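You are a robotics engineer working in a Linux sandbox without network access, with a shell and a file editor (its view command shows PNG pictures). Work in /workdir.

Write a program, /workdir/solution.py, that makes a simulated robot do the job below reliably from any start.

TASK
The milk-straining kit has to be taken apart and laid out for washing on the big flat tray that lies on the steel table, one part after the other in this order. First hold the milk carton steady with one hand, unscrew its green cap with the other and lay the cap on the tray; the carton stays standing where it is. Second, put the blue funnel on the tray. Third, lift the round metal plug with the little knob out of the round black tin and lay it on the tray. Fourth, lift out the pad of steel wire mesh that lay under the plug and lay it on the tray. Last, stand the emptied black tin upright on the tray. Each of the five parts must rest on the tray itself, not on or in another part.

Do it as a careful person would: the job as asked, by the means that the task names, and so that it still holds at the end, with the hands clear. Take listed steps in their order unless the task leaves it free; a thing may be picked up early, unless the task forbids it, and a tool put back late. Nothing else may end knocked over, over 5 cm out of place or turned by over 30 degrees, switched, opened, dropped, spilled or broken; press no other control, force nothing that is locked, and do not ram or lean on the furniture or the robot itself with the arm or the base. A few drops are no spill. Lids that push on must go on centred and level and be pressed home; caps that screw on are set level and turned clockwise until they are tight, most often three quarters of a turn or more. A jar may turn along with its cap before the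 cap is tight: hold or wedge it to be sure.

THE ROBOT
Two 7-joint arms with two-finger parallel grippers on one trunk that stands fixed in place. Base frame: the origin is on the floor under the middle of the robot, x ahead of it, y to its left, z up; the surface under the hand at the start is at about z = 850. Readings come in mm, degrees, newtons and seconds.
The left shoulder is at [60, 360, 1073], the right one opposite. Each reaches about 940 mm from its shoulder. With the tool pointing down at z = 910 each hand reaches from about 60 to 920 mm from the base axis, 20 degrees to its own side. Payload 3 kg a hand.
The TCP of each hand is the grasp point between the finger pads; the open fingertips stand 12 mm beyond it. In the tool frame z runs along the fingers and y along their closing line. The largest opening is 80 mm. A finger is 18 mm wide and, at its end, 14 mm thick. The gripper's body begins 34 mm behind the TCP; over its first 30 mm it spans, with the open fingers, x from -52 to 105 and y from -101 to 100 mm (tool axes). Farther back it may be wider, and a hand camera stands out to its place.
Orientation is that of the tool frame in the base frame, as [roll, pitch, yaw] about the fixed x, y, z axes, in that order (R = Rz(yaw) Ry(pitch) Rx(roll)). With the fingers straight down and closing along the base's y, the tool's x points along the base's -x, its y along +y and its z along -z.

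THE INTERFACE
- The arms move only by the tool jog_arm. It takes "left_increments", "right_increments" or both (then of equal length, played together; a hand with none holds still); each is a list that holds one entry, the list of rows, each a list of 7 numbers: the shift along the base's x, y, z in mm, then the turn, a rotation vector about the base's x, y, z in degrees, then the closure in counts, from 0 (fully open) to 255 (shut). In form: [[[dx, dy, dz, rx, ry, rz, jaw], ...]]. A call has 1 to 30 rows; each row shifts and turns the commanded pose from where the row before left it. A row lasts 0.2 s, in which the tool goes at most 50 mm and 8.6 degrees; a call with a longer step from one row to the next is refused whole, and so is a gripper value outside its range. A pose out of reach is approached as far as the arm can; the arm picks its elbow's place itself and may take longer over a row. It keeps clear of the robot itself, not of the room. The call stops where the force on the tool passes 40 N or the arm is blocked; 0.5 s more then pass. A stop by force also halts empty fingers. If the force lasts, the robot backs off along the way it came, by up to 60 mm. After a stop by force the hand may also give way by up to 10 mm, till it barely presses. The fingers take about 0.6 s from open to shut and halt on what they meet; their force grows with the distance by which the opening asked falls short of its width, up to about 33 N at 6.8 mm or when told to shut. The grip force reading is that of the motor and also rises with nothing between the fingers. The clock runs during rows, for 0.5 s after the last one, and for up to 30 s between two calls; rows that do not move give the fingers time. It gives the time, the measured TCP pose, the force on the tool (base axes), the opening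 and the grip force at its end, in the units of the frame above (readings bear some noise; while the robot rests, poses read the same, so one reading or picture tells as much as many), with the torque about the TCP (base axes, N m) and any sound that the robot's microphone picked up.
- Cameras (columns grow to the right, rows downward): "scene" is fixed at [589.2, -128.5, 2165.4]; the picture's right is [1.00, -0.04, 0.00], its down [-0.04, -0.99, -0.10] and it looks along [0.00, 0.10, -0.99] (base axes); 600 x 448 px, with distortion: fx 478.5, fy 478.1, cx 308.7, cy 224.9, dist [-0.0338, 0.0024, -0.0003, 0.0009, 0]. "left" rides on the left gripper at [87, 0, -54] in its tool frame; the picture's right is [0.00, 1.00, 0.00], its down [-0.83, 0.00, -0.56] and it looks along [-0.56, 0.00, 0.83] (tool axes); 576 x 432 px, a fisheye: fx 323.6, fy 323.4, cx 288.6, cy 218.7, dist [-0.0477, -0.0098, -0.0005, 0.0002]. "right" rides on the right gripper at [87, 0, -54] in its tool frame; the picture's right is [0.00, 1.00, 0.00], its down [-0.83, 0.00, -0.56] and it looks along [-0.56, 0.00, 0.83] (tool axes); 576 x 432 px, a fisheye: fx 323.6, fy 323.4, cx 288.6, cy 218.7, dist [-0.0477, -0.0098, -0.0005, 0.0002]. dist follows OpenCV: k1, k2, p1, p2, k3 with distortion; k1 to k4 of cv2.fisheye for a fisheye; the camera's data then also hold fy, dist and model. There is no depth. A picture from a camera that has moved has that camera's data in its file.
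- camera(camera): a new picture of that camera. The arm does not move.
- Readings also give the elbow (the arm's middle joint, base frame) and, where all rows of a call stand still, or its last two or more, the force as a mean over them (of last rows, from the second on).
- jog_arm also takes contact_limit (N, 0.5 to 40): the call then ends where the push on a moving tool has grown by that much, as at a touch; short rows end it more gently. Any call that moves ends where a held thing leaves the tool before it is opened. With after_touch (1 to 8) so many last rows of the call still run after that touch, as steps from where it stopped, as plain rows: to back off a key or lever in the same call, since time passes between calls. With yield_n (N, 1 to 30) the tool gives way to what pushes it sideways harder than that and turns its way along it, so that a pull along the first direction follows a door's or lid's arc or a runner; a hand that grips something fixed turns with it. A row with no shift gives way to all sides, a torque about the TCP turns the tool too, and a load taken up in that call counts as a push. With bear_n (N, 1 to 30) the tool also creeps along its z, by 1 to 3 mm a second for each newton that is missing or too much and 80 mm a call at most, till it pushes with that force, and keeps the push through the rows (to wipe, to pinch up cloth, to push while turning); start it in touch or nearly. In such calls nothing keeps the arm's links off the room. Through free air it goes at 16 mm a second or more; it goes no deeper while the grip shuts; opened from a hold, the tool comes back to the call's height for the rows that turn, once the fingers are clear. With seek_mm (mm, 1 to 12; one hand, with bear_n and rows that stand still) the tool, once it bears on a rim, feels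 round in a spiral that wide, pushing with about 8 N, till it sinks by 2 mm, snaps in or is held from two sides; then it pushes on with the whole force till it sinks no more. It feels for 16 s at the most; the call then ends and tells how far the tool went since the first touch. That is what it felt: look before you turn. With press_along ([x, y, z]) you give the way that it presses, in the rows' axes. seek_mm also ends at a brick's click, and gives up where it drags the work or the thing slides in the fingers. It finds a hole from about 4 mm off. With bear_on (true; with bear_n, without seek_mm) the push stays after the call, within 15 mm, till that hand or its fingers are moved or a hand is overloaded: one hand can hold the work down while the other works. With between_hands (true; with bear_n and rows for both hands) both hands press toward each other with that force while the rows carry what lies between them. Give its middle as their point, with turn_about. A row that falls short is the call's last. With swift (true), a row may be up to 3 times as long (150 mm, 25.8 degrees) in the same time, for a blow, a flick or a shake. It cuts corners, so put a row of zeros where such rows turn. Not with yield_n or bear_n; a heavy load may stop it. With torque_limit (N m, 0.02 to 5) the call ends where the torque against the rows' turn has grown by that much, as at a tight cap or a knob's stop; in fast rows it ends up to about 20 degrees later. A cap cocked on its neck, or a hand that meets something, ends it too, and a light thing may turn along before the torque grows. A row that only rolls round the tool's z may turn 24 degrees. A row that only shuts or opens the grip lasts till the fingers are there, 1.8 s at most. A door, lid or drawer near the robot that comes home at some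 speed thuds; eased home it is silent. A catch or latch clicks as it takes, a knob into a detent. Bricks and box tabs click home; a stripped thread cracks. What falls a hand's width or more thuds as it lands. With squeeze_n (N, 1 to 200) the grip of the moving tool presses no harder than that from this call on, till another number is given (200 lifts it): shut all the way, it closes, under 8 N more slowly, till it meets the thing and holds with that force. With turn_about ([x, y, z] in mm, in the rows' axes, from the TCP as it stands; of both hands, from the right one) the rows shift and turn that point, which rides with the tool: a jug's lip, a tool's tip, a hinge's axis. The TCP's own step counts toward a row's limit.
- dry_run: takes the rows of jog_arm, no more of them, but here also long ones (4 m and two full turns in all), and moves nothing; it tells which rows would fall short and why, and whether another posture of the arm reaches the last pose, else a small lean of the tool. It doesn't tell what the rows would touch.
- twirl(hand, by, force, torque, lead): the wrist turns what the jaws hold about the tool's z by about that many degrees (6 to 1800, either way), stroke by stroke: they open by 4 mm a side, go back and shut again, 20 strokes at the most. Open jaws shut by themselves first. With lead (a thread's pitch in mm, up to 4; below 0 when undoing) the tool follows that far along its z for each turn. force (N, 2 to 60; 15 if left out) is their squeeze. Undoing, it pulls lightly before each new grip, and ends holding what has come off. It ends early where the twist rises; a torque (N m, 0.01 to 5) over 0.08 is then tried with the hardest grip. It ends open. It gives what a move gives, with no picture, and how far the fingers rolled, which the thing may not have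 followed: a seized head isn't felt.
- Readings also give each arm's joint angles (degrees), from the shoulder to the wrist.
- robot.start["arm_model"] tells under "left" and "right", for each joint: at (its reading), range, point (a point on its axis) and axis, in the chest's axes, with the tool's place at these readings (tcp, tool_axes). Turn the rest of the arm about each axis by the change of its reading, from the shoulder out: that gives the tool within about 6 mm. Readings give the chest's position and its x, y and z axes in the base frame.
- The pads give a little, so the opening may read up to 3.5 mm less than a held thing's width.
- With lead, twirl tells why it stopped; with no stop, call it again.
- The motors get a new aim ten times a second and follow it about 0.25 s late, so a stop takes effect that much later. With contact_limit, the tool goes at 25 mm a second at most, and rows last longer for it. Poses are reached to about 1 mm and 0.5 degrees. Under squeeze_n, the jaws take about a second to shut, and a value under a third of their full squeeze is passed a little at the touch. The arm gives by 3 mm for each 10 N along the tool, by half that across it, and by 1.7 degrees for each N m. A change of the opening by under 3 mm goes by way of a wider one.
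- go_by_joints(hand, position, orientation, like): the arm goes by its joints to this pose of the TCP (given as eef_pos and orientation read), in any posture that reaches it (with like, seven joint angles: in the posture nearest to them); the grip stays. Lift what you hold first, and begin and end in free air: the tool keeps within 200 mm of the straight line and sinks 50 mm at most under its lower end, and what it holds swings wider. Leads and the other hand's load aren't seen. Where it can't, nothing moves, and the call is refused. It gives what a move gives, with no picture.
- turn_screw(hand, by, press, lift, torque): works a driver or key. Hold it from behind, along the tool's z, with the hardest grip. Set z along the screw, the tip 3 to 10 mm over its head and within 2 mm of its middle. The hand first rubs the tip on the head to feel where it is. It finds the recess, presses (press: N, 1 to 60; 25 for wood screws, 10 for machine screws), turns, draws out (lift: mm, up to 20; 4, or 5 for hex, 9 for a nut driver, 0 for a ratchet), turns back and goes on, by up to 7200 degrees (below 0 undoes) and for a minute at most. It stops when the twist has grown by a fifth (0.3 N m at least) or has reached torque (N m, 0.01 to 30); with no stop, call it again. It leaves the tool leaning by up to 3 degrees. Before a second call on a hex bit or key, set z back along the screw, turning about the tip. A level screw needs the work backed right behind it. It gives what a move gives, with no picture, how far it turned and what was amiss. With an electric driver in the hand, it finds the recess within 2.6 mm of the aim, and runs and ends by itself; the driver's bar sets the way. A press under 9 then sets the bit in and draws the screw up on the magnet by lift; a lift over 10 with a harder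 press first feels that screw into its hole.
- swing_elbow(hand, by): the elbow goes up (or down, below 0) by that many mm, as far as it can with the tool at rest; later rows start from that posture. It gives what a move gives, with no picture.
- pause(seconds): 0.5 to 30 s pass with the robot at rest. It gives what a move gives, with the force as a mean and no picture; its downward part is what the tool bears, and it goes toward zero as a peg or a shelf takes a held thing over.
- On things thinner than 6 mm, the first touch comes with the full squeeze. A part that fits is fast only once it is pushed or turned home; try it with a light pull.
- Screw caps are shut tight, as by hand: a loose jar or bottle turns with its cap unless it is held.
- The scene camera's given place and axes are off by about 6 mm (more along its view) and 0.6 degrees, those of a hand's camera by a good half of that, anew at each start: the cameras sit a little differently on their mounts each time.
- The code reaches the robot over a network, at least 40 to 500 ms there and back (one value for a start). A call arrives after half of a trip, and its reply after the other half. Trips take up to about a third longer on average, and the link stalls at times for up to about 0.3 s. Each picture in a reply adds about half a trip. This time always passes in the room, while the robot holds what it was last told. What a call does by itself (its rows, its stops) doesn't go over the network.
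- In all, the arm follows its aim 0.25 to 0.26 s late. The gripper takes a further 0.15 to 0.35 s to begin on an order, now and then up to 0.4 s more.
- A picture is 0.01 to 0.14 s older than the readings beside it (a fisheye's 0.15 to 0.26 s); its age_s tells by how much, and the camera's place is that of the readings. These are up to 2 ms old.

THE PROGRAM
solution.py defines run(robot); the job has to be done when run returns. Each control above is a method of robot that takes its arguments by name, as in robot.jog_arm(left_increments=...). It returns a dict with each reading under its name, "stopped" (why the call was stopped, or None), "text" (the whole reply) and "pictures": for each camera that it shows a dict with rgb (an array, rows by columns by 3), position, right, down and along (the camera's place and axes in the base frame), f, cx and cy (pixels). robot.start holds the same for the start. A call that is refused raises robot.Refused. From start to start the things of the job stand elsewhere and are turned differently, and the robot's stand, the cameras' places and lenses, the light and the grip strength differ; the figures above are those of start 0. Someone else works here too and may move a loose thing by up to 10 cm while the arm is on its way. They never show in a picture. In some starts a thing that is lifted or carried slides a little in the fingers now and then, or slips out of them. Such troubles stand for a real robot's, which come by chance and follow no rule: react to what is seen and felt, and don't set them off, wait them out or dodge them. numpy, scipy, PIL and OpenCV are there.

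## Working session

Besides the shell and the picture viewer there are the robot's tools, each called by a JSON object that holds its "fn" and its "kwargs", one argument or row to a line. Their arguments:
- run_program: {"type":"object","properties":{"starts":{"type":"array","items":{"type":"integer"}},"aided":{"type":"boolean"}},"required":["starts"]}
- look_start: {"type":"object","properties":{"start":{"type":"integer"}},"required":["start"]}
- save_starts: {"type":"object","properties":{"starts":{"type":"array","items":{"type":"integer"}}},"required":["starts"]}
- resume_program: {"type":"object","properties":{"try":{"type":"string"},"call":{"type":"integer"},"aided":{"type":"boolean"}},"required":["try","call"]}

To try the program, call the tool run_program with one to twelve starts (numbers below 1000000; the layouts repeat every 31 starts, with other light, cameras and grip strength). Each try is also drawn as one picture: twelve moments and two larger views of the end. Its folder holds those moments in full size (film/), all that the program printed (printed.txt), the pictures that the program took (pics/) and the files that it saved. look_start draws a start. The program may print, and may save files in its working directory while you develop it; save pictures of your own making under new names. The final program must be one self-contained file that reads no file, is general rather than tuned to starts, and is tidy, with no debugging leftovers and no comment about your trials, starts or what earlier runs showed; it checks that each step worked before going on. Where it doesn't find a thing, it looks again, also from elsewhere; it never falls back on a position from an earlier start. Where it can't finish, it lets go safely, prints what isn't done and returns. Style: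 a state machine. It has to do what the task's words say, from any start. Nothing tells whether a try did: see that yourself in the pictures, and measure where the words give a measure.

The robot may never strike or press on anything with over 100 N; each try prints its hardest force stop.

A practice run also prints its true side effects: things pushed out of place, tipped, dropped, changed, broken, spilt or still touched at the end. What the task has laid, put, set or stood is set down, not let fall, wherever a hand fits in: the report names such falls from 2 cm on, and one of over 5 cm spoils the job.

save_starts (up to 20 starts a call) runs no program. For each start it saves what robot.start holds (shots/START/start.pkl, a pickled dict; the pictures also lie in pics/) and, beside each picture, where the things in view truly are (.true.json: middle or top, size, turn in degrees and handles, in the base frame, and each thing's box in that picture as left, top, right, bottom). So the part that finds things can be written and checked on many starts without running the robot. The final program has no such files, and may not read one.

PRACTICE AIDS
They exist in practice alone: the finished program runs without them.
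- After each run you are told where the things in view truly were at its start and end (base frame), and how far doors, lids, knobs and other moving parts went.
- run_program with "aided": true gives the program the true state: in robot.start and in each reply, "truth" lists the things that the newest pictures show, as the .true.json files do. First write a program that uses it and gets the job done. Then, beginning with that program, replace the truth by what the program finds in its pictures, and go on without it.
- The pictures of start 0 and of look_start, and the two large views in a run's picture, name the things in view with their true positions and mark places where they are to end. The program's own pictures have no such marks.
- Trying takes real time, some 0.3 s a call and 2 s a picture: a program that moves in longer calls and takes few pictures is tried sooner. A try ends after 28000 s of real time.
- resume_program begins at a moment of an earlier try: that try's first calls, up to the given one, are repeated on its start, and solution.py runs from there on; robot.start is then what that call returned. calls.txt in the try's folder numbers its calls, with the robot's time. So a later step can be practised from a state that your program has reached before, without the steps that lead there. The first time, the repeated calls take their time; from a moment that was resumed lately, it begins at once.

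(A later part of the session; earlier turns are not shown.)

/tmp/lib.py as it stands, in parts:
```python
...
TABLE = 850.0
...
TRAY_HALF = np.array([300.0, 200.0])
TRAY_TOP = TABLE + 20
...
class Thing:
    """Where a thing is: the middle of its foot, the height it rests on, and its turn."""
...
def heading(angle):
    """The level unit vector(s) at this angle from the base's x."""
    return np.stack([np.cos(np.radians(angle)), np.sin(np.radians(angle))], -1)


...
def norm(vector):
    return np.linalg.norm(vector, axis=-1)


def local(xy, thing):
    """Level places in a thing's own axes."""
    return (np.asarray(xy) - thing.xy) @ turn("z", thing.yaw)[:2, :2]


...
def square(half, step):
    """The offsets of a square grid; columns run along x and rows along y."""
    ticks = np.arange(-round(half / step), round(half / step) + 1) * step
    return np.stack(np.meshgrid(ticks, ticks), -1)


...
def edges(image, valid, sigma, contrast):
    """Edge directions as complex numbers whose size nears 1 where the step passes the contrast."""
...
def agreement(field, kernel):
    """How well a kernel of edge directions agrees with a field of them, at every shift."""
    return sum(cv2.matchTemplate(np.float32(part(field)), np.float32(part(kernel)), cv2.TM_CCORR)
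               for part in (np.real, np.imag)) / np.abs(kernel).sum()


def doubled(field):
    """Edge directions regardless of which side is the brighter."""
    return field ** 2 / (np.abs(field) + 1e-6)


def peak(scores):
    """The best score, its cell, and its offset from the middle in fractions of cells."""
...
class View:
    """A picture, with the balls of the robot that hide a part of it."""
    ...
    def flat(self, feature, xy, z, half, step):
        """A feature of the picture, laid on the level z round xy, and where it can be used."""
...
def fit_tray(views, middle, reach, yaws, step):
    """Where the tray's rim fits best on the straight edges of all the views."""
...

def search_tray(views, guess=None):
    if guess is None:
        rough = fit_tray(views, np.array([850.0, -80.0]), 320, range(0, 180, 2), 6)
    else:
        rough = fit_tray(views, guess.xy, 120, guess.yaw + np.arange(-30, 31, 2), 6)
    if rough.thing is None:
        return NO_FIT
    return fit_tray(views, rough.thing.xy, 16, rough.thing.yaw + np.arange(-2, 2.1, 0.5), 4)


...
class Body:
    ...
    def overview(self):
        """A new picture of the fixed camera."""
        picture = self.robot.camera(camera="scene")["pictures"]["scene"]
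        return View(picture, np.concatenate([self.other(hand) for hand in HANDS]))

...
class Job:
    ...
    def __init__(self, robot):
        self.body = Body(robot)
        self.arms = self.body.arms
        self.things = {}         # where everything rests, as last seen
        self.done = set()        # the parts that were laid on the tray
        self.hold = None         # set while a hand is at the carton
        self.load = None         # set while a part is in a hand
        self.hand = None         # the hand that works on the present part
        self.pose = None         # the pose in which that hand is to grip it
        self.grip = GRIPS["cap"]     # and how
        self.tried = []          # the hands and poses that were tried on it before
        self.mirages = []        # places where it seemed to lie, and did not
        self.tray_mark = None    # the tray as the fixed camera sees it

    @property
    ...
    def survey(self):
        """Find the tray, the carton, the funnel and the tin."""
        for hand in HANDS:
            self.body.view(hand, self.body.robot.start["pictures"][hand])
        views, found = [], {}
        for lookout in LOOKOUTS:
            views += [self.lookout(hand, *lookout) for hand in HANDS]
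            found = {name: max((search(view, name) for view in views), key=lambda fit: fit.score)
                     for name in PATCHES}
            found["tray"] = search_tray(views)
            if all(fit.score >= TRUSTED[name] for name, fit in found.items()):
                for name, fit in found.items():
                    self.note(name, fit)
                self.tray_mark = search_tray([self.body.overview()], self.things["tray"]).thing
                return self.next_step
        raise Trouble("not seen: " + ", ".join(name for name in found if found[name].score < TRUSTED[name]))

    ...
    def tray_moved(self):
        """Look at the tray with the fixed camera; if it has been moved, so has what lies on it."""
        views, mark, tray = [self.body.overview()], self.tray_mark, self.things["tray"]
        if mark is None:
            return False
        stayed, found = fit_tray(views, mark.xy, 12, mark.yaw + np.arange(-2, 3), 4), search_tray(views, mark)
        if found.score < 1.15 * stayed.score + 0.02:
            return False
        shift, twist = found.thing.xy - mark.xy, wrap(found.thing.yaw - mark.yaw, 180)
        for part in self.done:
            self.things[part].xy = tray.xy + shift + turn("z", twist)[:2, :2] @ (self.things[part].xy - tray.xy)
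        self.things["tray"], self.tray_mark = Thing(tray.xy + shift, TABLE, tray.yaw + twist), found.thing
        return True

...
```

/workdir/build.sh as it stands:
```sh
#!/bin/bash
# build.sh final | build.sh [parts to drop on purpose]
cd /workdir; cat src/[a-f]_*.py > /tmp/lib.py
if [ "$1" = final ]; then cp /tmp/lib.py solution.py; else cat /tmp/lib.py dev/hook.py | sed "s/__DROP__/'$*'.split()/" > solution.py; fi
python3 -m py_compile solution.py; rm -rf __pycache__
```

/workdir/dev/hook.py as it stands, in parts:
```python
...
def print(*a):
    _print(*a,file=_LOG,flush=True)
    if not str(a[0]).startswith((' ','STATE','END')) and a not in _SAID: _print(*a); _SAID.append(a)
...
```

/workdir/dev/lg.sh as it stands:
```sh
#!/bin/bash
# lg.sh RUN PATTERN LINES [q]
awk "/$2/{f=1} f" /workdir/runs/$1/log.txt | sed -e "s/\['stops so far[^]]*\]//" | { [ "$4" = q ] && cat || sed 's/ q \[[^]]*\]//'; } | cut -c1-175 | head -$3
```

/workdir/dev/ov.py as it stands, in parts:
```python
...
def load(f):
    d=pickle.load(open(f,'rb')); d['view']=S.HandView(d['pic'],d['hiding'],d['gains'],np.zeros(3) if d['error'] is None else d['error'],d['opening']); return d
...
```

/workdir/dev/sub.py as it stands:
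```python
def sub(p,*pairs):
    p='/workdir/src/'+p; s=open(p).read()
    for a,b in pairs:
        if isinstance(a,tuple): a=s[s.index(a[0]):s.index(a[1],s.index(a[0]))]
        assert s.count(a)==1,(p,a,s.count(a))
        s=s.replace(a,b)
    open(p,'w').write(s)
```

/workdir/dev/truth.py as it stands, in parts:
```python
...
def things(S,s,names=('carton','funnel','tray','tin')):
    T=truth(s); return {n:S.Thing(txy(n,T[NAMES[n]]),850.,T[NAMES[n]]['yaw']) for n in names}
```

```bash
cd /workdir; dev/lg.sh 023_start31 "STATE place tin" 60; echo ======; dev/lg.sh 023_start39 "STATE place tin" 50
```

```text
STATE place tin cpu 15
  117 t=265.5 jog28 l [796.8 112.9 931.7] F [ 0.4 -0.4 -3. ] w 2.8 39.2  
  119 t=269.9 jog29 l [796.  112.8 902.9] F [ 0.3  0.  -2.2] w 2.7 39.3 stopped in row 18 (left hand): the force on the tool changed by as much as was asked; the  
  120 t=271.4 jog7 l [796.  112.4 903. ] F [ 0.5 -0.5 -1.8] w 2.7 39.2 stopped in row 4 (left hand): the force on the tool changed by as much as was asked; the c 
  121 t=272.4 jog2 l [796.6 112.8 903.6] F [-0.4  0.5 -2.7] w 2.7 39.2  
  122 t=274.0 jog1 l [797.1 112.5 902.7] F [ 0.1  0.1 -0.2] w 43.8 0.0  
  123 t=275.6 jog5 l [797.6 110.8 963.6] F [0.2 0.1 0.2] w 43.8 0.1  
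STATE confirm tin cpu 15
  124 t=276.8 jog1 l [797.6 110.9 963.5] F [ 0.8 -0.2 -0.6] w 79.5 0.0  
       fit tin 0.49 seen 0.41 z 854 err [1.2 3.8]
     see tin 0.49 seen 0.41 [892.2  92.8] z 854 yaw 0.0  err [1.2 3.8] 
confirm (tin): the tin is not seen to lie on the tray
STATE recover tin cpu 15
  126 t=278.5 jog5 l [ 796.5  111.8 1023.1] F [-0.9  0.4  0.4] w 79.5 0.1  
STATE pick tin cpu 15
  127 t=282.9 jog16 l [ 826.1   96.5 1121.9] F [ 0.4 -0.3 -0.2] w 79.5 0.0  
       fit tin 0.81 seen 1.00 z 854 err [0.9 0.5]
     see tin 0.81 seen 1.00 [891.9  89.5] z 854 yaw 0.0  err [0.9 0.5] 
STATE hover tin cpu 16
  129 t=287.5 jog17 l [797.5 120.7 964. ] F [-0.3  0.5  0.5] w 79.5 0.0  
       fit tin 0.52 seen 0.50 z 854 err [-0.6 -0.4]
     see tin 0.52 seen 0.50 [890.4  88.6] z 854 yaw 0.0  err [-0.6 -0.4] 
STATE grasp tin cpu 17
  131 t=289.2 jog5 l [795.8 120.8 955. ] F [ 0.5  0.1 -0.1] w 43.9 0.2  
  132 t=292.8 jog15 l [797.4 119.7 902. ] F [ 0.4 -0.9 -0.4] w 43.9 0.0  
  133 t=294.3 jog1 l [797.3 119.5 902.2] F [-0.5  0.2  0.5] w 2.8 39.1  
  134 t=295.9 jog4 l [796.1 120.2 926.2] F [ 0.8 -0.1 -4.5] w 2.8 39.0  
STATE place tin cpu 17
  135 t=297.9 jog5 l [798.5 109.5 932.5] F [-0.3 -0.1 -4.3] w 2.8 39.1  
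  137 t=302.4 jog29 l [798.3 110.1 902.4] F [ 1.2  0.5 -3.2] w 2.8 39.1 stopped in row 18 (left hand): the force on the tool changed by as much as was asked; the  
  138 t=303.9 jog6 l [798.2 110.1 902.4] F [ 1.2  0.  -2.2] w 2.8 39.2 stopped in row 4 (left hand): the force on the tool changed by as much as was asked; the c 
  139 t=304.8 jog2 l [798.7 110.  902.7] F [-0.1 -0.3 -2.7] w 2.8 38.8  
  140 t=306.5 jog1 l [799.2 109.6 901.8] F [ 1.   0.7 -0.8] w 43.6 0.1  
  141 t=308.1 jog5 l [798.7 109.4 961.4] F [-0.2 -0.3 -0.6] w 43.6 0.1  
STATE confirm tin cpu 17
  142 t=309.2 jog1 l [798.7 109.5 961.4] F [-0.3  0.9  0. ] w 79.4 0.0  
       fit tin 0.49 seen 0.44 z 854 err [0.1 1.8]
     see tin 0.49 seen 0.44 [892.1  81.8] z 854 yaw 0.0  err [0.1 1.8] 
STATE inspect None cpu 17
  144 t=314.6 jog23 l [ 380.7  521.9 1300.8] F [0.3 0.  0.1] w 79.4 0.0  
  146 t=317.9 jog12 l [ 329.5  229.2 1329.2] F [-0.1  0.1 -0.6] w 79.4 0.0  
  148 t=321.0 jog12 r [ 329.8 -229.3 1329.6] F [ 0.2 -0.3 -0.5] w 79.8 0.2  
       fit cap 0.53 seen 1.00 z 854 err [ 0.7 -7.5]
       fit cap 0.47 seen 1.00 z 854 err [-0.2 -5.7]
       fit funnel 0.55 seen 0.72 z 854 err [ 0.7 -6.4]
       fit funnel 0.56 seen 1.00 z 854 err [-0.2 -6.2]
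       fit plug 0.17 seen 1.00 z 854 err [ 5.6 -4.4]
       fit plug 0.36 seen 1.00 z 854 err [-4.2 -4.7]
       fit pad 0.56 seen 1.00 z 854 err [ -1.  -12.5]
       fit pad 0.52 seen 1.00 z 854 err [ 3.9 -6.9]
       fit tin 0.82 seen 0.99 z 854 err [-2.5 -4.5]
       fit tin 0.66 seen 0.49 z 854 err [-3.  -5.5]
STATE finish None cpu 18
  150 t=324.4 jog12 l [ 382.4  518.4 1300. ] F [-0.6  0.1 -0.9] w 79.4 0.0  
  151 t=327.4 jog12 r [ 379.8 -520.3 1300.5] F [ 0.1  0.8 -0.4] w 79.8 0.0  
All five parts lie on the tray.
END {'tin', 'plug', 'pad', 'cap', 'funnel'}
======
STATE place tin cpu 16
  120 t=273.6 jog30 r [ 818.2 -161.3  932.8] F [ 0.  -0.1 -3.9] w 4.1 31.9  
  121 t=274.6 jog2 r [ 818.1 -161.3  932.5] F [-0.2  0.3 -4.3] w 4.1 32.0  
place (tin): the tray has moved
STATE recover tin cpu 17
  123 t=275.6 jog1 r [ 818.1 -161.3  932.6] F [ 0.6 -0.6 -4.4] w 4.1 31.8  
  124 t=276.6 jog2 r [ 818.2 -160.6  947.7] F [-0.1 -0.2 -4.6] w 4.1 32.3  
STATE place tin cpu 17
   TRUTH moved funnel [663.0, -158.0, 916.0] -> [659.0, -157.0, 916.0] yaw -155.0 tilt 0
  125 t=279.4 jog9 r [ 766.1 -106.5  931.5] F [-0.5  0.2 -3.8] w 4.1 32.5  
  127 t=283.8 jog29 r [ 766.6 -106.7  901.9] F [-0.4  0.1 -2.5] w 4.0 32.1 stopped in row 18 (right hand): the force on the tool changed by as much as was asked; the 
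  128 t=285.4 jog7 r [ 766.5 -106.4  901.8] F [-1.  -0.5 -1. ] w 4.0 31.6 stopped in row 5 (right hand): the force on the tool changed by as much as was asked; the  
  129 t=286.3 jog2 r [ 766.9 -106.3  902.6] F [-0.1 -1.2 -1.5] w 4.0 32.2  
  130 t=288.3 jog1 r [ 767.1 -108.   901.6] F [0.4 0.1 1.1] w 44.1 0.0  
  131 t=289.9 jog5 r [ 767.2 -107.2  962.2] F [-0.5  0.7 -0.6] w 44.1 0.0  
STATE confirm tin cpu 17
  132 t=291.0 jog1 r [ 767.3 -107.3  961.5] F [-0.4  0.6  0.5] w 80.1 0.1  
       fit tin 0.53 seen 0.43 z 854 err [-0.4 -1.3]
     see tin 0.53 seen 0.43 [859.6 -78.3] z 854 yaw 0.0  err [-0.4 -1.3] 
STATE inspect None cpu 17
  134 t=296.4 jog23 r [ 379.5 -520.9 1300.4] F [-0.3  0.2  0.3] w 80.1 0.2  
  136 t=299.7 jog12 l [ 329.6  230.1 1330.1] F [-0.1  0.1 -0.7] w 80.0 0.1  
  138 t=302.8 jog12 r [ 329.9 -229.4 1329.2] F [ 0.7  0.  -0.5] w 80.1 0.1  
       fit cap 0.01 seen 1.00 z 854 err [-64.6  -2.9]
       fit cap 0.02 seen 1.00 z 854 err [-50.  -17.6]
  140 t=306.0 jog12 l [ 381.   520.4 1300.1] F [ 0.8  0.1 -0.8] w 80.0 0.1  
  141 t=309.8 jog15 r [ 709.3  -70.6 1121.9] F [ 0.1  0.1 -1.1] w 80.1 0.0  
       fit cap 0.56 seen 1.00 z 854 err [-1.1 -0.4]
     see cap 0.56 seen 1.00 [723.9 -20.4] z 854 yaw 0.0  err [-1.1 -0.4] 
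       fit funnel 0.09 seen 1.00 z 854 err [-72.1 -10.4]
       fit funnel 0.32 seen 1.00 z 854 err [-23.8  -6.1]
       fit plug 0.12 seen 1.00 z 854 err [-47.    6.6]
  143 t=314.1 jog18 r [ 378.8 -521.7 1300.6] F [-0.3  0.3 -0.1] w 80.1 0.0  
  144 t=318.7 jog19 l [ 678.5   -0.4 1120.3] F [-0.7 -0.5  0.2] w 80.0 0.1  
       fit plug 0.50 seen 1.00 z 854 err [1.1 3.1]
     see plug 0.50 seen 1.00 [771.1  66.1] z 854 yaw 0.0  err [1.1 3.1] 
       fit pad 0.15 seen 1.00 z 854 err [-63.2  -6.8]
       fit pad 0.10 seen 1.00 z 854 err [-60.7 -25.7]
  146 t=321.2 jog8 l [ 546.2  -19.5 1122.5] F [ 0.7 -0.9  0.1] w 80.0 0.0  
       fit pad 0.76 seen 1.00 z 854 err [2.6 1.1]
     see pad 0.76 seen 1.00 [645.6  42.1] z 854 yaw 0.0  err [2.6 1.1] 
       fit tin 0.75 seen 0.56 z 854 err [-12.9   1.6]
       fit tin 0.79 seen 1.00 z 854 err [-4.8 -5.8]
STATE finish None cpu 18
  148 t=325.8 jog19 l [ 379.8  519.2 1300. ] F [-0.4 -0.1  0.7] w 80.0 0.1  
All five parts lie on the tray.
END {'pad', 'plug', 'funnel', 'tin', 'cap'}
```

```bash
cd /workdir; dev/lg.sh 023_start22 "STATE grasp pad" 75; for s in 26 39 41 42; do echo == $s; grep -B3 -A3 -i "force" runs/023_start$s/log.txt | sed -e "s/\['stops so far[^]]*\]//" -e 's/ q \[[^]]*\]//' | cut -c1-200 | head -12; done
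```

```text
STATE grasp pad cpu 14
  93 t=243.1 jog5 l [391.  190.3 956.9] F [-0.7 -0.4  0.2] w 80.0 0.0  
  94 t=248.2 jog21 l [390.4 188.1 878.3] F [-0.1 -0.1  0. ] w 80.0 0.0 stopped in row 21 (left hand): the force on the tool changed by as much as was asked; the  
   TRUTH moved pad [393.0, 186.0, 871.0] -> [389.0, 184.0, 872.0] yaw -87.0 tilt 3
  95 t=250.3 jog1 l [391.2 187.3 882.6] F [-5.4 -0.6 17.5] w 44.0 36.5  
   TRUTH moved tin [419.0, 199.0, 887.0] -> [422.0, 201.0, 887.0] yaw -90.0 tilt 0
  96 t=252.2 jog4 l [393.1 188.  907.6] F [-0.7  0.3 13.7] w 21.3 40.2  
grasp (pad): the pad is no longer in the hand
STATE recover pad cpu 14
  97 t=253.2 jog1 l [393.1 188.1 907.7] F [-0.8  0.3 15. ] w 20.9 39.7  
   TRUTH moved pad [382.0, 182.0, 883.0] -> [398.0, 187.0, 880.0] yaw -86.0 tilt 20
  98 t=255.7 jog1 l [393.2 187.4 911.1] F [-0.3  0.2  0. ] w 79.9 0.0  
   TRUTH moved pad [398.0, 187.0, 880.0] -> [402.0, 188.0, 871.0] yaw -87.0 tilt 0
  99 t=257.6 jog5 l [390.8 189.2 962.8] F [-0.4  0.4 -0.3] w 79.9 0.1  
STATE pick pad cpu 14
  100 t=261.4 jog11 l [ 413.   126.4 1123. ] F [-0.4 -0.7 -0.9] w 79.9 0.1  
       fit tin 0.80 seen 1.00 z 850 err [-2.5  2.1]
     see tin 0.80 seen 1.00 [419.5 203.1] z 850 yaw 0.0  err [-2.5  2.1] 
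       fit pad 0.82 seen 1.00 z 854 err [-2.7  3.8]
     see pad 0.82 seen 1.00 [399.3 191.8] z 854 yaw 0.0  err [-2.7  3.8] 
STATE hover pad cpu 14
  102 t=265.9 jog13 l [398.5 192.3 964.2] F [-0.5 -0.2  0.2] w 79.9 0.0  
       fit pad 0.86 seen 1.00 z 854 err [-0.5  2.7]
     see pad 0.86 seen 1.00 [401.5 190.7] z 854 yaw 0.0  err [-0.5  2.7] 
STATE grasp pad cpu 15
  104 t=268.2 jog5 l [399.2 190.8 954.1] F [-1.   0.1  0.9] w 79.9 0.0  
  105 t=273.2 jog21 l [400.  193.3 878.3] F [-0.8 -0.3  0.7] w 79.9 0.0  
   TRUTH moved pad [401.0, 188.0, 871.0] -> [397.0, 189.0, 873.0] yaw -87.0 tilt 3
  106 t=275.9 jog1 l [400.7 192.7 883.7] F [-1.3  2.4 22.6] w 37.9 40.9  
  107 t=277.6 jog4 l [399.6 193.2 902.7] F [1.1 0.8 0.4] w 34.2 37.0  
STATE place pad cpu 15
  108 t=279.6 jog23 l [398.9 191.2 956.3] F [ 0.3 -0.6  0.7] w 0.0 29.4 stopped in row 4 (left hand): the held thing left the tool; the commanded pose is now the  
place (pad): the part slipped from the left hand
STATE recover pad cpu 16
  109 t=280.6 jog1 l [399.2 191.4 955.9] F [ 0.1  0.7 -0.2] w 0.0 29.5  
  110 t=282.2 jog1 l [399.2 191.4 955.9] F [ 0.2 -0.6 -0.8] w 79.9 0.1  
  111 t=284.0 jog5 l [ 399.1  191.3 1016. ] F [-0.2  0.2 -0.1] w 79.9 0.1  
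STATE pick pad cpu 16
  112 t=287.5 jog10 l [ 385.5  126.8 1121. ] F [ 0.2  0.8 -0.3] w 79.9 0.1  
FELL pad [387.0, 190.0, 886.0] yaw -95.0 tilt 65
       fit tin 0.80 seen 0.87 z 850 err [-1.   3.5]
     see tin 0.80 seen 0.87 [421.  204.5] z 850 yaw 0.0  err [-1.   3.5] 
       fit pad 0.59 seen 1.00 z 854 err [-1.   1.2]
     see pad 0.59 seen 1.00 [386.  191.2] z 854 yaw 0.0  err [-1.   1.2] 
STATE hover pad cpu 16
  114 t=293.1 jog18 l [383.3 189.7 967.6] F [-0.1  0.7  0.8] w 79.9 0.0  
       fit pad 0.58 seen 1.00 z 854 err [ 3.7 -1.5]
     see pad 0.58 seen 1.00 [390.7 188.5] z 854 yaw 0.0  err [ 3.7 -1.5] 
STATE grasp pad cpu 17
  116 t=295.3 jog5 l [388.2 190.8 956. ] F [ 0.1 -0.4 -1. ] w 79.9 0.0  
  117 t=300.1 jog21 l [386.9 192.6 885. ] F [-0.4  0.3 -0.3] w 79.9 0.0 stopped in row 20 (left hand): the force on the tool changed by as much as was asked; the  
  118 t=301.6 jog7 l [386.8 191.8 884.7] F [ 0.4 -0.5  1.2] w 79.9 0.0 stopped in row 3 (left hand): the force on the tool changed by as much as was asked; the c 
  119 t=302.8 jog2 l [387.2 192.5 885.1] F [ 0.2 -0.1  0.5] w 79.9 0.1  
   TRUTH moved pad [386.0, 190.0, 886.0] -> [390.0, 192.0, 886.0] yaw -84.0 tilt 61
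  120 t=304.5 jog1 l [387.1 192.7 885.2] F [0.5 1.  0.5] w 36.5 37.1  
  121 t=306.1 jog4 l [386.4 191.8 909.4] F [0.6 0.8 0.2] w 35.1 38.0  
STATE place pad cpu 17
  122 t=312.2 jog24 l [687.8 -86.7 914.7] F [ 0.1 -0.1 -0.8] w 35.1 38.2  
  124 t=315.9 jog12 l [685.2 -86.2 893.9] F [ 0.5  0.1 -0.4] w 35.1 37.5  
   TRUTH moved pad [688.0, -87.0, 895.0] -> [710.0, -85.0, 871.0] yaw -42.0 tilt 0
  125 t=317.7 jog1 l [685.1 -86.2 894. ] F [ 0.5  0.7 -0.2] w 80.1 0.1  
  126 t=319.5 jog5 l [686.  -85.  953.4] F [-0.1 -0.5  0.5] w 80.1 0.0  
STATE confirm pad cpu 18
  127 t=320.5 jog1 l [686.1 -85.  953.3] F [ 0.   0.6 -0.1] w 80.1 0.1  
       fit pad 0.83 seen 1.00 z 854 err [-1.   0.1]
     see pad 0.83 seen 1.00 [709.  -84.9] z 854 yaw 0.0  err [-1.   0.1] 
STATE pick tin cpu 18
  129 t=325.6 jog16 l [ 479.7  176.3 1121.6] F [0.6 0.5 0.5] w 80.1 0.0  
       fit tin 0.79 seen 1.00 z 850 err [-2.1  1. ]
     see tin 0.79 seen 1.00 [419.9 202. ] z 850 yaw 0.0  err [-2.1  1. ] 
STATE hover tin cpu 18
  131 t=329.8 jog11 l [435.1 300.9 965.2] F [ 0.2 -0.3  0. ] w 80.1 0.1  
       fit tin 0.49 seen 0.52 z 850 err [-2.5  2.4]
     see tin 0.49 seen 0.52 [419.5 203.4] z 850 yaw 0.0  err [-2.5  2.4] 
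STATE grasp tin cpu 19
== 26
  27 t=85.8 jog1 r [ 360.9   67.4 1096.9] F [-0.2 -0.2  0.3] w 25.9 41.3  
STATE place cap cpu 4
  28 t=91.6 jog23 r [725.2  21.9 896.2] F [-0.3 -0.3 -0.2] w 25.9 41.0  
  30 t=96.1 jog29 r [724.6  22.3 867. ] F [-0.1  0.1 -0.2] w 25.9 41.6 stopped in row 18 (right hand): the force on the tool changed by as much as was asked; the 
  31 t=97.4 jog6 r [724.8  22.8 866.9] F [-0.3 -0.8  0.5] w 25.9 41.3 stopped in row 3 (right hand): the force on the tool changed by as much as was asked; the  
  32 t=98.5 jog2 r [725.1  21.7 867. ] F [-0.4  0.5  0.1] w 25.9 41.9  
  33 t=99.7 jog1 r [725.   21.6 867.3] F [ 0.2 -0.2  1.1] w 56.0 0.0  
  34 t=101.3 jog5 r [724.7  21.4 927.4] F [ 1.  -0.5 -0.6] w 56.0 0.1  
--
  52 t=138.0 jog4 r [ 395.3 -190.4  977.2] F [-0.3 -1.   0. ] w 16.8 24.6  
STATE place funnel cpu 7
  53 t=142.8 jog18 r [ 644.1 -109.9  988. ] F [-0.3 -0.1 -0.9] w 16.8 24.8  
== 39
  26 t=80.9 jog11 l [ 409.9  -18.1 1097.2] F [ 0.  -0.1 -0.1] w 26.2 32.0  
STATE place cap cpu 4
  27 t=86.8 jog24 l [725.6 -19.2 896.9] F [ 0.4 -0.4 -1.1] w 26.2 31.7  
  29 t=91.1 jog29 l [725.  -20.1 866.2] F [-0.3 -0.1  0. ] w 26.2 32.3 stopped in row 17 (left hand): the force on the tool changed by as much as was asked; the  
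  30 t=92.3 jog7 l [725.4 -19.9 866.2] F [ 0.7 -0.2 -0.3] w 26.2 32.0 stopped in row 3 (left hand): the force on the tool changed by as much as was asked; the c 
  31 t=93.2 jog2 l [725.2 -19.9 866.3] F [-0.1  0.9 -0.3] w 26.2 32.1  
  32 t=94.4 jog1 l [725.2 -19.8 866.3] F [-0.5  0.3  0.3] w 56.1 0.1  
  33 t=96.0 jog5 l [725.2 -20.  926.5] F [-0.2  0.5  0. ] w 56.1 0.1  
--
  51 t=129.2 jog4 r [ 442.6 -192.1  977.5] F [-0.9  0.   0.4] w 16.4 23.2  
STATE place funnel cpu 7
  52 t=133.7 jog17 r [ 672.3 -154.4  984.5] F [-0.2  0.2 -0.6] w 16.7 22.7  
== 41
  34 t=95.8 go_0 l [ 379.8  520.2 1300.2] F [-0.6  0.8  0.5] w 80.0 0.0  
STATE place cap cpu 4
  35 t=102.6 jog28 r [677.1  83.8 897.7] F [-0.7 -0.1  0.9] w 26.2 43.4  
  37 t=107.1 jog29 r [677.1  82.9 866.6] F [ 0.5 -0.9  0. ] w 26.2 43.0 stopped in row 18 (right hand): the force on the tool changed by as much as was asked; the 
  38 t=108.3 jog6 r [677.3  83.4 866.7] F [-0.2  0.2  0.2] w 26.2 43.3 stopped in row 3 (right hand): the force on the tool changed by as much as was asked; the  
  39 t=109.3 jog2 r [677.3  83.4 866.7] F [-0.1 -0.1  0.1] w 26.2 42.9  
  40 t=110.5 jog1 r [677.3  83.4 866.7] F [0.2 0.  0.8] w 55.9 0.0  
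  41 t=112.2 jog5 r [676.8  82.8 926.5] F [-0.1  0.5  1. ] w 55.9 0.0  
--
STATE place funnel cpu 7
  52 t=137.8 jog30 r [ 777.1 -158.5  985.9] F [-0.2  0.2 -1.4] w 16.2 21.5  
  53 t=139.4 jog5 r [ 808.9 -191.2  986. ] F [0.  0.4 0. ] w 16.2 21.4  
== 42
  34 t=105.3 go_0 r [ 381.4 -519.  1299.7] F [-0.9 -0.1 -0.4] w 80.0 0.1  
STATE place cap cpu 5
  35 t=111.3 jog24 l [704.5 -14.  898. ] F [-0.8  0.   0.4] w 26.2 39.8  
  37 t=116.0 jog30 l [704.8 -14.9 866.5] F [-0.6  0.3 -0.2] w 26.2 39.2 stopped in row 18 (left hand): the force on the tool changed by as much as was asked; the  
  38 t=117.1 jog6 l [704.7 -14.8 866.4] F [-0.7 -0.1  1.1] w 26.2 38.9 stopped in row 3 (left hand): the force on the tool changed by as much as was asked; the c 
  39 t=118.1 jog2 l [704.6 -14.9 866.4] F [-0.5  0.9 -0.7] w 26.2 39.3  
  40 t=119.4 jog1 l [704.7 -14.9 866.6] F [0.3 0.7 1. ] w 56.2 0.1  
  41 t=121.0 jog5 l [704.9 -14.2 925.4] F [-0.5  0.9 -0.2] w 56.0 0.1  
--
  57 t=154.1 jog4 r [ 571.8 -382.7  977. ] F [-0.1 -0.7  0.2] w 16.3 23.8  
STATE place funnel cpu 10
  58 t=158.8 jog18 r [ 811.6 -291.   984.7] F [-0.7 -0.6 -0.7] w 16.3 23.7  
```

```bash
cd /workdir; grep -l "TRUTH moved tray" runs/*/log.txt; grep -c "tray has moved" runs/*/log.txt | grep -v ":0"; grep -h "TRUTH moved tray" runs/*/log.txt | head; ls runs/023_start39/s*.pkl; python3 - <<'E'
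import sys,pickle; sys.path[:0]=['/workdir/dev','/tmp']
import lib as S, numpy as np, cv2, glob
fs=sorted(glob.glob('/workdir/runs/023_start39/s*.pkl'))
ims=[]
for f in [fs[0],fs[-3]]:
    d=pickle.load(open(f,'rb')); v=S.View(d['pic'],d['hiding'])
    rgb,valid=v.flat(np.asarray,np.array([860.,-47]),866,450,1.5)
    im=(rgb*(0.5+0.5*valid[...,None])).astype(np.uint8)[::-1]
    ims.append(im)
cv2.imwrite('/workdir/view/tray39.png',np.hstack(ims)[...,::-1])
E
```

```text
runs/014_start12/log.txt
runs/011_start1/log.txt:1
runs/011_start10/log.txt:2
runs/011_start5/log.txt:1
runs/023_start39/log.txt:1
   TRUTH moved tray [912.0, -59.0, 860.0] -> [909.0, -61.0, 860.0] yaw 98.0 tilt 0
runs/023_start39/s005_survey_cap.pkl
runs/023_start39/s028_place_cap.pkl
runs/023_start39/s053_place_funnel.pkl
runs/023_start39/s071_place_plug.pkl
runs/023_start39/s098_place_pad.pkl
runs/023_start39/s122_place_tin.pkl
runs/023_start39/s126_place_tin.pkl
runs/023_start39/s135_inspect_None.pkl
```

View /workdir/view/tray39.png

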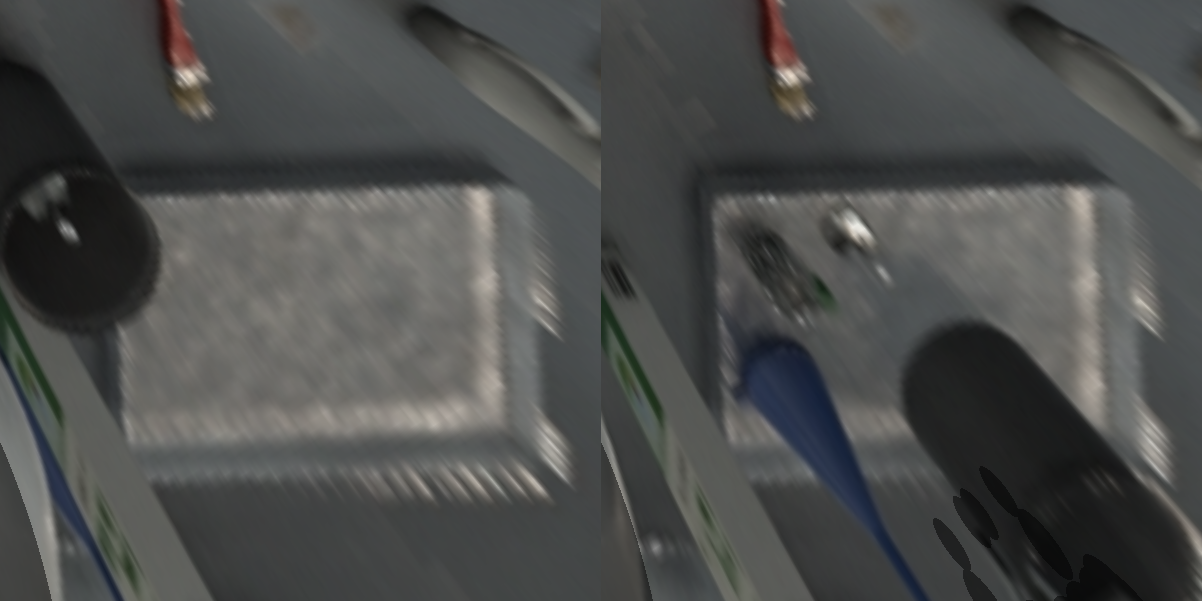

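```bash
cd /workdir; python3 - <<'E'
import sys; sys.path.insert(0,'dev')
from sub import sub
sub('c_see.py',(("def search_tray(views, guess=None):","    if rough.thing is None:"),
'''def search_tray(views):
    rough = fit_tray(views, np.array([850.0, -80.0]), 320, range(0, 180, 2), 6)
'''))
open('src/c_see.py','a').write('''def tray_shift(before, now, tray):
    """The shift and turn of the tray's rim between two views of the fixed camera; None if it has stayed."""
    step, size, reach = 4, norm(TRAY_HALF) + 30, 120
    light, valid = before.flat(lightness, tray.xy, TRAY_TOP - 4, size, step)
    valid &= np.abs((np.abs(local(square(size, step) + tray.xy, tray)) - TRAY_HALF).max(-1)) < 32
    field = doubled(edges(*now.flat(lightness, tray.xy, TRAY_TOP - 4, size + reach, step), 1, 0.06)[0])
    fits = []
    for twist in range(-30, 31, 2):
        rotation = cv2.getRotationMatrix2D([len(light) // 2] * 2, -twist, 1)
        turned = [cv2.warpAffine(np.float32(image), rotation, light.shape) for image in (light, valid)]
        scores = agreement(field, doubled(edges(*turned, 1, 0.06)[0]) + 1e-9)
        score, _, offset = peak(scores)
        fits.append((score, offset * step, twist))
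        if twist == 0:
            stayed = scores[reach // step, reach // step]
    score, shift, twist = max(fits, key=lambda found: found[0])
    return (shift, twist) if score > 1.25 * stayed + 0.03 else None


''')
s=open('src/c_see.py').read(); print(s[-2300:])
sub('f_job.py',("        self.tray_mark = None    # the tray as the fixed camera sees it\n","        self.overview = None     # the fixed camera's view of the tray where it is thought to be\n"),
("""                self.tray_mark = search_tray([self.body.overview()], self.things["tray"]).thing
""","""                self.overview = self.body.overview()
"""),
(("""        views, mark, tray = [self.body.overview()]""","""        for part in self.done:
            self.things[part].xy = tray.xy"""),
"""        view, tray = self.body.overview(), self.things["tray"]
        moved = tray_shift(self.overview, view, tray)
        if moved is None:
            return False
        shift, twist = moved
"""),
("""        self.things["tray"], self.tray_mark = Thing(tray.xy + shift, TABLE, tray.yaw + twist), found.thing
""","""        self.things["tray"], self.overview = Thing(tray.xy + shift, TABLE, tray.yaw + twist), view
"""))
E
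./build.sh; cat > dev/t_tray.py <<'E'
import sys,pickle,glob,time; sys.path[:0]=['/workdir/dev','/tmp']
import lib as S, numpy as np
np.set_printoptions(precision=0,suppress=True)
src=open('/tmp/lib.py').read()
i=src.index('def tray_shift'); j=src.index('\n\n\n',i)
exec(src[i:j].replace('def tray_shift','def probe').replace('return (shift, twist) if score > 1.25 * stayed + 0.03 else None','return score,stayed,shift,twist'),S.__dict__)
rng=np.random.default_rng(0)
for r in sorted(glob.glob('/workdir/runs/02[0-9]_*'))[::-1][:int(sys.argv[1])]:
    fs=sorted(glob.glob(r+'/s*.pkl'))
    if len(fs)<2: continue
    D=[pickle.load(open(f,'rb')) for f in fs]
    t=[d['truth']['tray'] for d in D if 'tray' in d['truth']][0]; tray=S.Thing(np.array(t['centre'][:2],float)+rng.normal(0,4,2),850,t['yaw'])
    V=[S.View(d['pic'],d['hiding']) for d in D]; out=[]; t0=time.time()
    for v in V[1:]:
        sc,st,sh,tw=S.probe(V[0],v,tray); out.append(f"{st:.2f}"+(f"<{sc:.2f}{sh}{tw}" if sc>st+1e-3 else ''))
    dt=(time.time()-t0)/(len(V)-1)
    # a moved tray: shift the camera instead
    v=V[min(3,len(V)-1)]; d=S.heading(rng.uniform(0,360))*rng.uniform(20,100); v.eye=v.eye+[*d,0]; v.hiding=v.hiding+[*d,0,0]
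    sc,st,sh,tw=S.probe(V[0],v,tray)
    print(r[-11:],' '.join(out),f'| moved: {st:.2f} {sc:.2f}',sh-d,tw,f'{dt:.2f}s')
E
python3 dev/t_tray.py 50
```

```text
m() >= 0.6 * valid.sum()


def fit_tray(views, middle, reach, yaws, step):
    """Where the tray's rim fits best on the straight edges of all the views."""
    size = norm(TRAY_HALF) + 10
    field, weight = 0, 0
    for view in views:
        light, valid = view.flat(lightness, middle, TRAY_TOP - 4, size + reach, step / 2)
        directions, usable = edges(light, valid, 1.2, 0.06)
        field, weight = field + doubled(directions), weight + usable
    field = field / np.maximum(weight, 1)
    field = (blur(field.real, 1.5) + 1j * blur(field.imag, 1.5))[::2, ::2]
    corners = (TRAY_HALF - 4) * [(1, 1), (1, -1), (-1, -1), (-1, 1)]
    best = NO_FIT
    for yaw in yaws:
        kernel = doubled(slopes(drawn([corners @ turn("z", yaw)[:2, :2].T], size, step), 0.9))
        score, _, offset = peak(agreement(field, kernel))
        if score > best.score:
            best = Fit(score, 1.0, Thing(middle + offset * step, TABLE, yaw))
    return best


def search_tray(views):
    rough = fit_tray(views, np.array([850.0, -80.0]), 320, range(0, 180, 2), 6)
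    if rough.thing is None:
        return NO_FIT
    return fit_tray(views, rough.thing.xy, 16, rough.thing.yaw + np.arange(-2, 2.1, 0.5), 4)


def tray_shift(before, now, tray):
    """The shift and turn of the tray's rim between two views of the fixed camera; None if it has stayed."""
    step, size, reach = 4, norm(TRAY_HALF) + 30, 120
    light, valid = before.flat(lightness, tray.xy, TRAY_TOP - 4, size, step)
    valid &= np.abs((np.abs(local(square(size, step) + tray.xy, tray)) - TRAY_HALF).max(-1)) < 32
    field = doubled(edges(*now.flat(lightness, tray.xy, TRAY_TOP - 4, size + reach, step), 1, 0.06)[0])
    fits = []
    for twist in range(-30, 31, 2):
        rotation = cv2.getRotationMatrix2D([len(light) // 2] * 2, -twist, 1)
        turned = [cv2.warpAffine(np.float32(image), rotation, light.shape) for image in (light, valid)]
        scores = agreement(field, doubled(edges(*turned, 1, 0.06)[0]) + 1e-9)
        score, _, offset = peak(scores)
        fits.append((score, offset * step, twist))
        if twist == 0:
            stayed = scores[reach // step, reach // step]
    score, shift, twist = max(fits, key=lambda found: found[0])
    return (shift, twist) if score > 1.25 * stayed + 0.03 else None



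023_start42 0.72 0.63 0.66 0.63 0.72 0.82 | moved: 0.24 0.64 [-0. -0.] 0 0.18s
023_start41 0.67 0.57 0.63 0.67 0.62 0.75 | moved: -0.05 0.60 [-0. -0.] 0 0.18s
023_start40 0.63 0.61 0.59 0.59 0.64 0.76 | moved: 0.38 0.57 [-0.  1.] 0 0.17s
/023_start4 0.67 0.59 0.63 0.60 0.57 0.77 | moved: 0.32 0.61 [0. 1.] 0 0.17s
023_start39 0.66 0.70 0.54 0.62 0.46 0.46 0.46 | moved: 0.19 0.54 [0. 1.] 0 0.18s
023_start36 0.64 0.78 0.68 0.61 0.64 0.80 | moved: 0.06 0.67 [-1. -0.] 0 0.18s
023_start31 0.58 0.70 0.68 0.67 0.66 0.66 0.78 | moved: 0.09 0.63 [-0. -1.] 0 0.18s
023_start26 0.63 0.61 0.67 0.65 0.66 0.79 | moved: 0.09 0.65 [-0. -0.] 0 0.18s
023_start25 0.58 0.53 0.61 0.57 0.64 0.73 | moved: 0.35 0.59 [0. 1.] 0 0.18s
023_start22 0.52 0.71 0.69 0.65 0.56 0.62 | moved: 0.30 0.69 [-1. -0.] 0 0.18s
023_start20 0.64 0.56 0.62 0.61 0.57 0.68 | moved: -0.03 0.60 [-0. -1.] 0 0.18s
023_start17 0.66 0.70 0.70 0.64 0.68 0.81 | moved: -0.01 0.66 [ 0. -0.] 0 0.17s
022_start38 0.58 0.59 0.59 | moved: 0.12 0.57 [-1. -1.] 0 0.19s
022_start37 0.70 0.65 0.69 0.63 0.58 0.59 | moved: 0.25 0.68 [ 0. -0.] 0 0.18s
022_start36 0.70 0.78 | moved: 0.49 0.77 [-0.  0.] 0 0.18s
022_start33 0.60 0.54 0.66 0.62 0.65 0.77 | moved: -0.06 0.66 [-0.  0.] 0 0.17s
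022_start30 0.65 0.37 0.58 0.52 | moved: 0.09 0.53 [-0. -1.] 0 0.17s
022_start26 0.67 0.66 0.64 0.62 | moved: -0.04 0.63 [0. 1.] 0 0.17s
022_start25 0.57 0.57 0.64 0.58 0.53 0.55 0.71 | moved: 0.25 0.62 [-0.  1.] 0 0.17s
021_start29 0.64 0.62 0.60 0.65 0.63 | moved: 0.07 0.58 [-1.  1.] 0 0.17s
021_start28 0.72 0.59 0.66 0.73 0.68 | moved: 0.02 0.63 [ 0. -1.] 0 0.18s
021_start27 0.60 0.52 0.60 0.53 0.62 | moved: 0.11 0.60 [-1.  0.] 0 0.19s
021_start26 0.62 0.57 0.64 0.60 | moved: -0.01 0.64 [ 0. -1.] 0 0.16s
021_start25 0.59 0.56 0.65 0.56 0.67 | moved: 0.15 0.64 [-0.  0.] 0 0.16s
021_start24 0.71 0.61 0.70 0.66 0.70 | moved: -0.01 0.64 [-0.  0.] 0 0.17s
021_start23 0.54 0.44 0.67 0.70 0.67 | moved: 0.05 0.65 [1. 1.] 0 0.17s
021_start22 0.52 0.70 0.69 0.65 0.57 0.57 0.58 0.58 0.58 | moved: 0.09 0.67 [-0.  0.] 0 0.17s
021_start21 0.60 0.75 0.66 0.57 0.51 | moved: 0.34 0.63 [-1. -0.] 0 0.16s
021_start20 0.65 0.57 0.61 0.60 0.58 | moved: 0.19 0.60 [-0. -0.] 0 0.16s
021_start17 0.69 0.61<0.61[-1. -2.]0 0.62 0.61 0.56 | moved: 0.28 0.61 [-0. -2.] 0 0.16s
021_start16 0.60 0.45 0.59 0.64 0.57 | moved: -0.06 0.58 [-0. -1.] 0 0.16s
```

```bash
cd /workdir; ./build.sh cap funnel plug pad tin
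```

```text
(no output)
```

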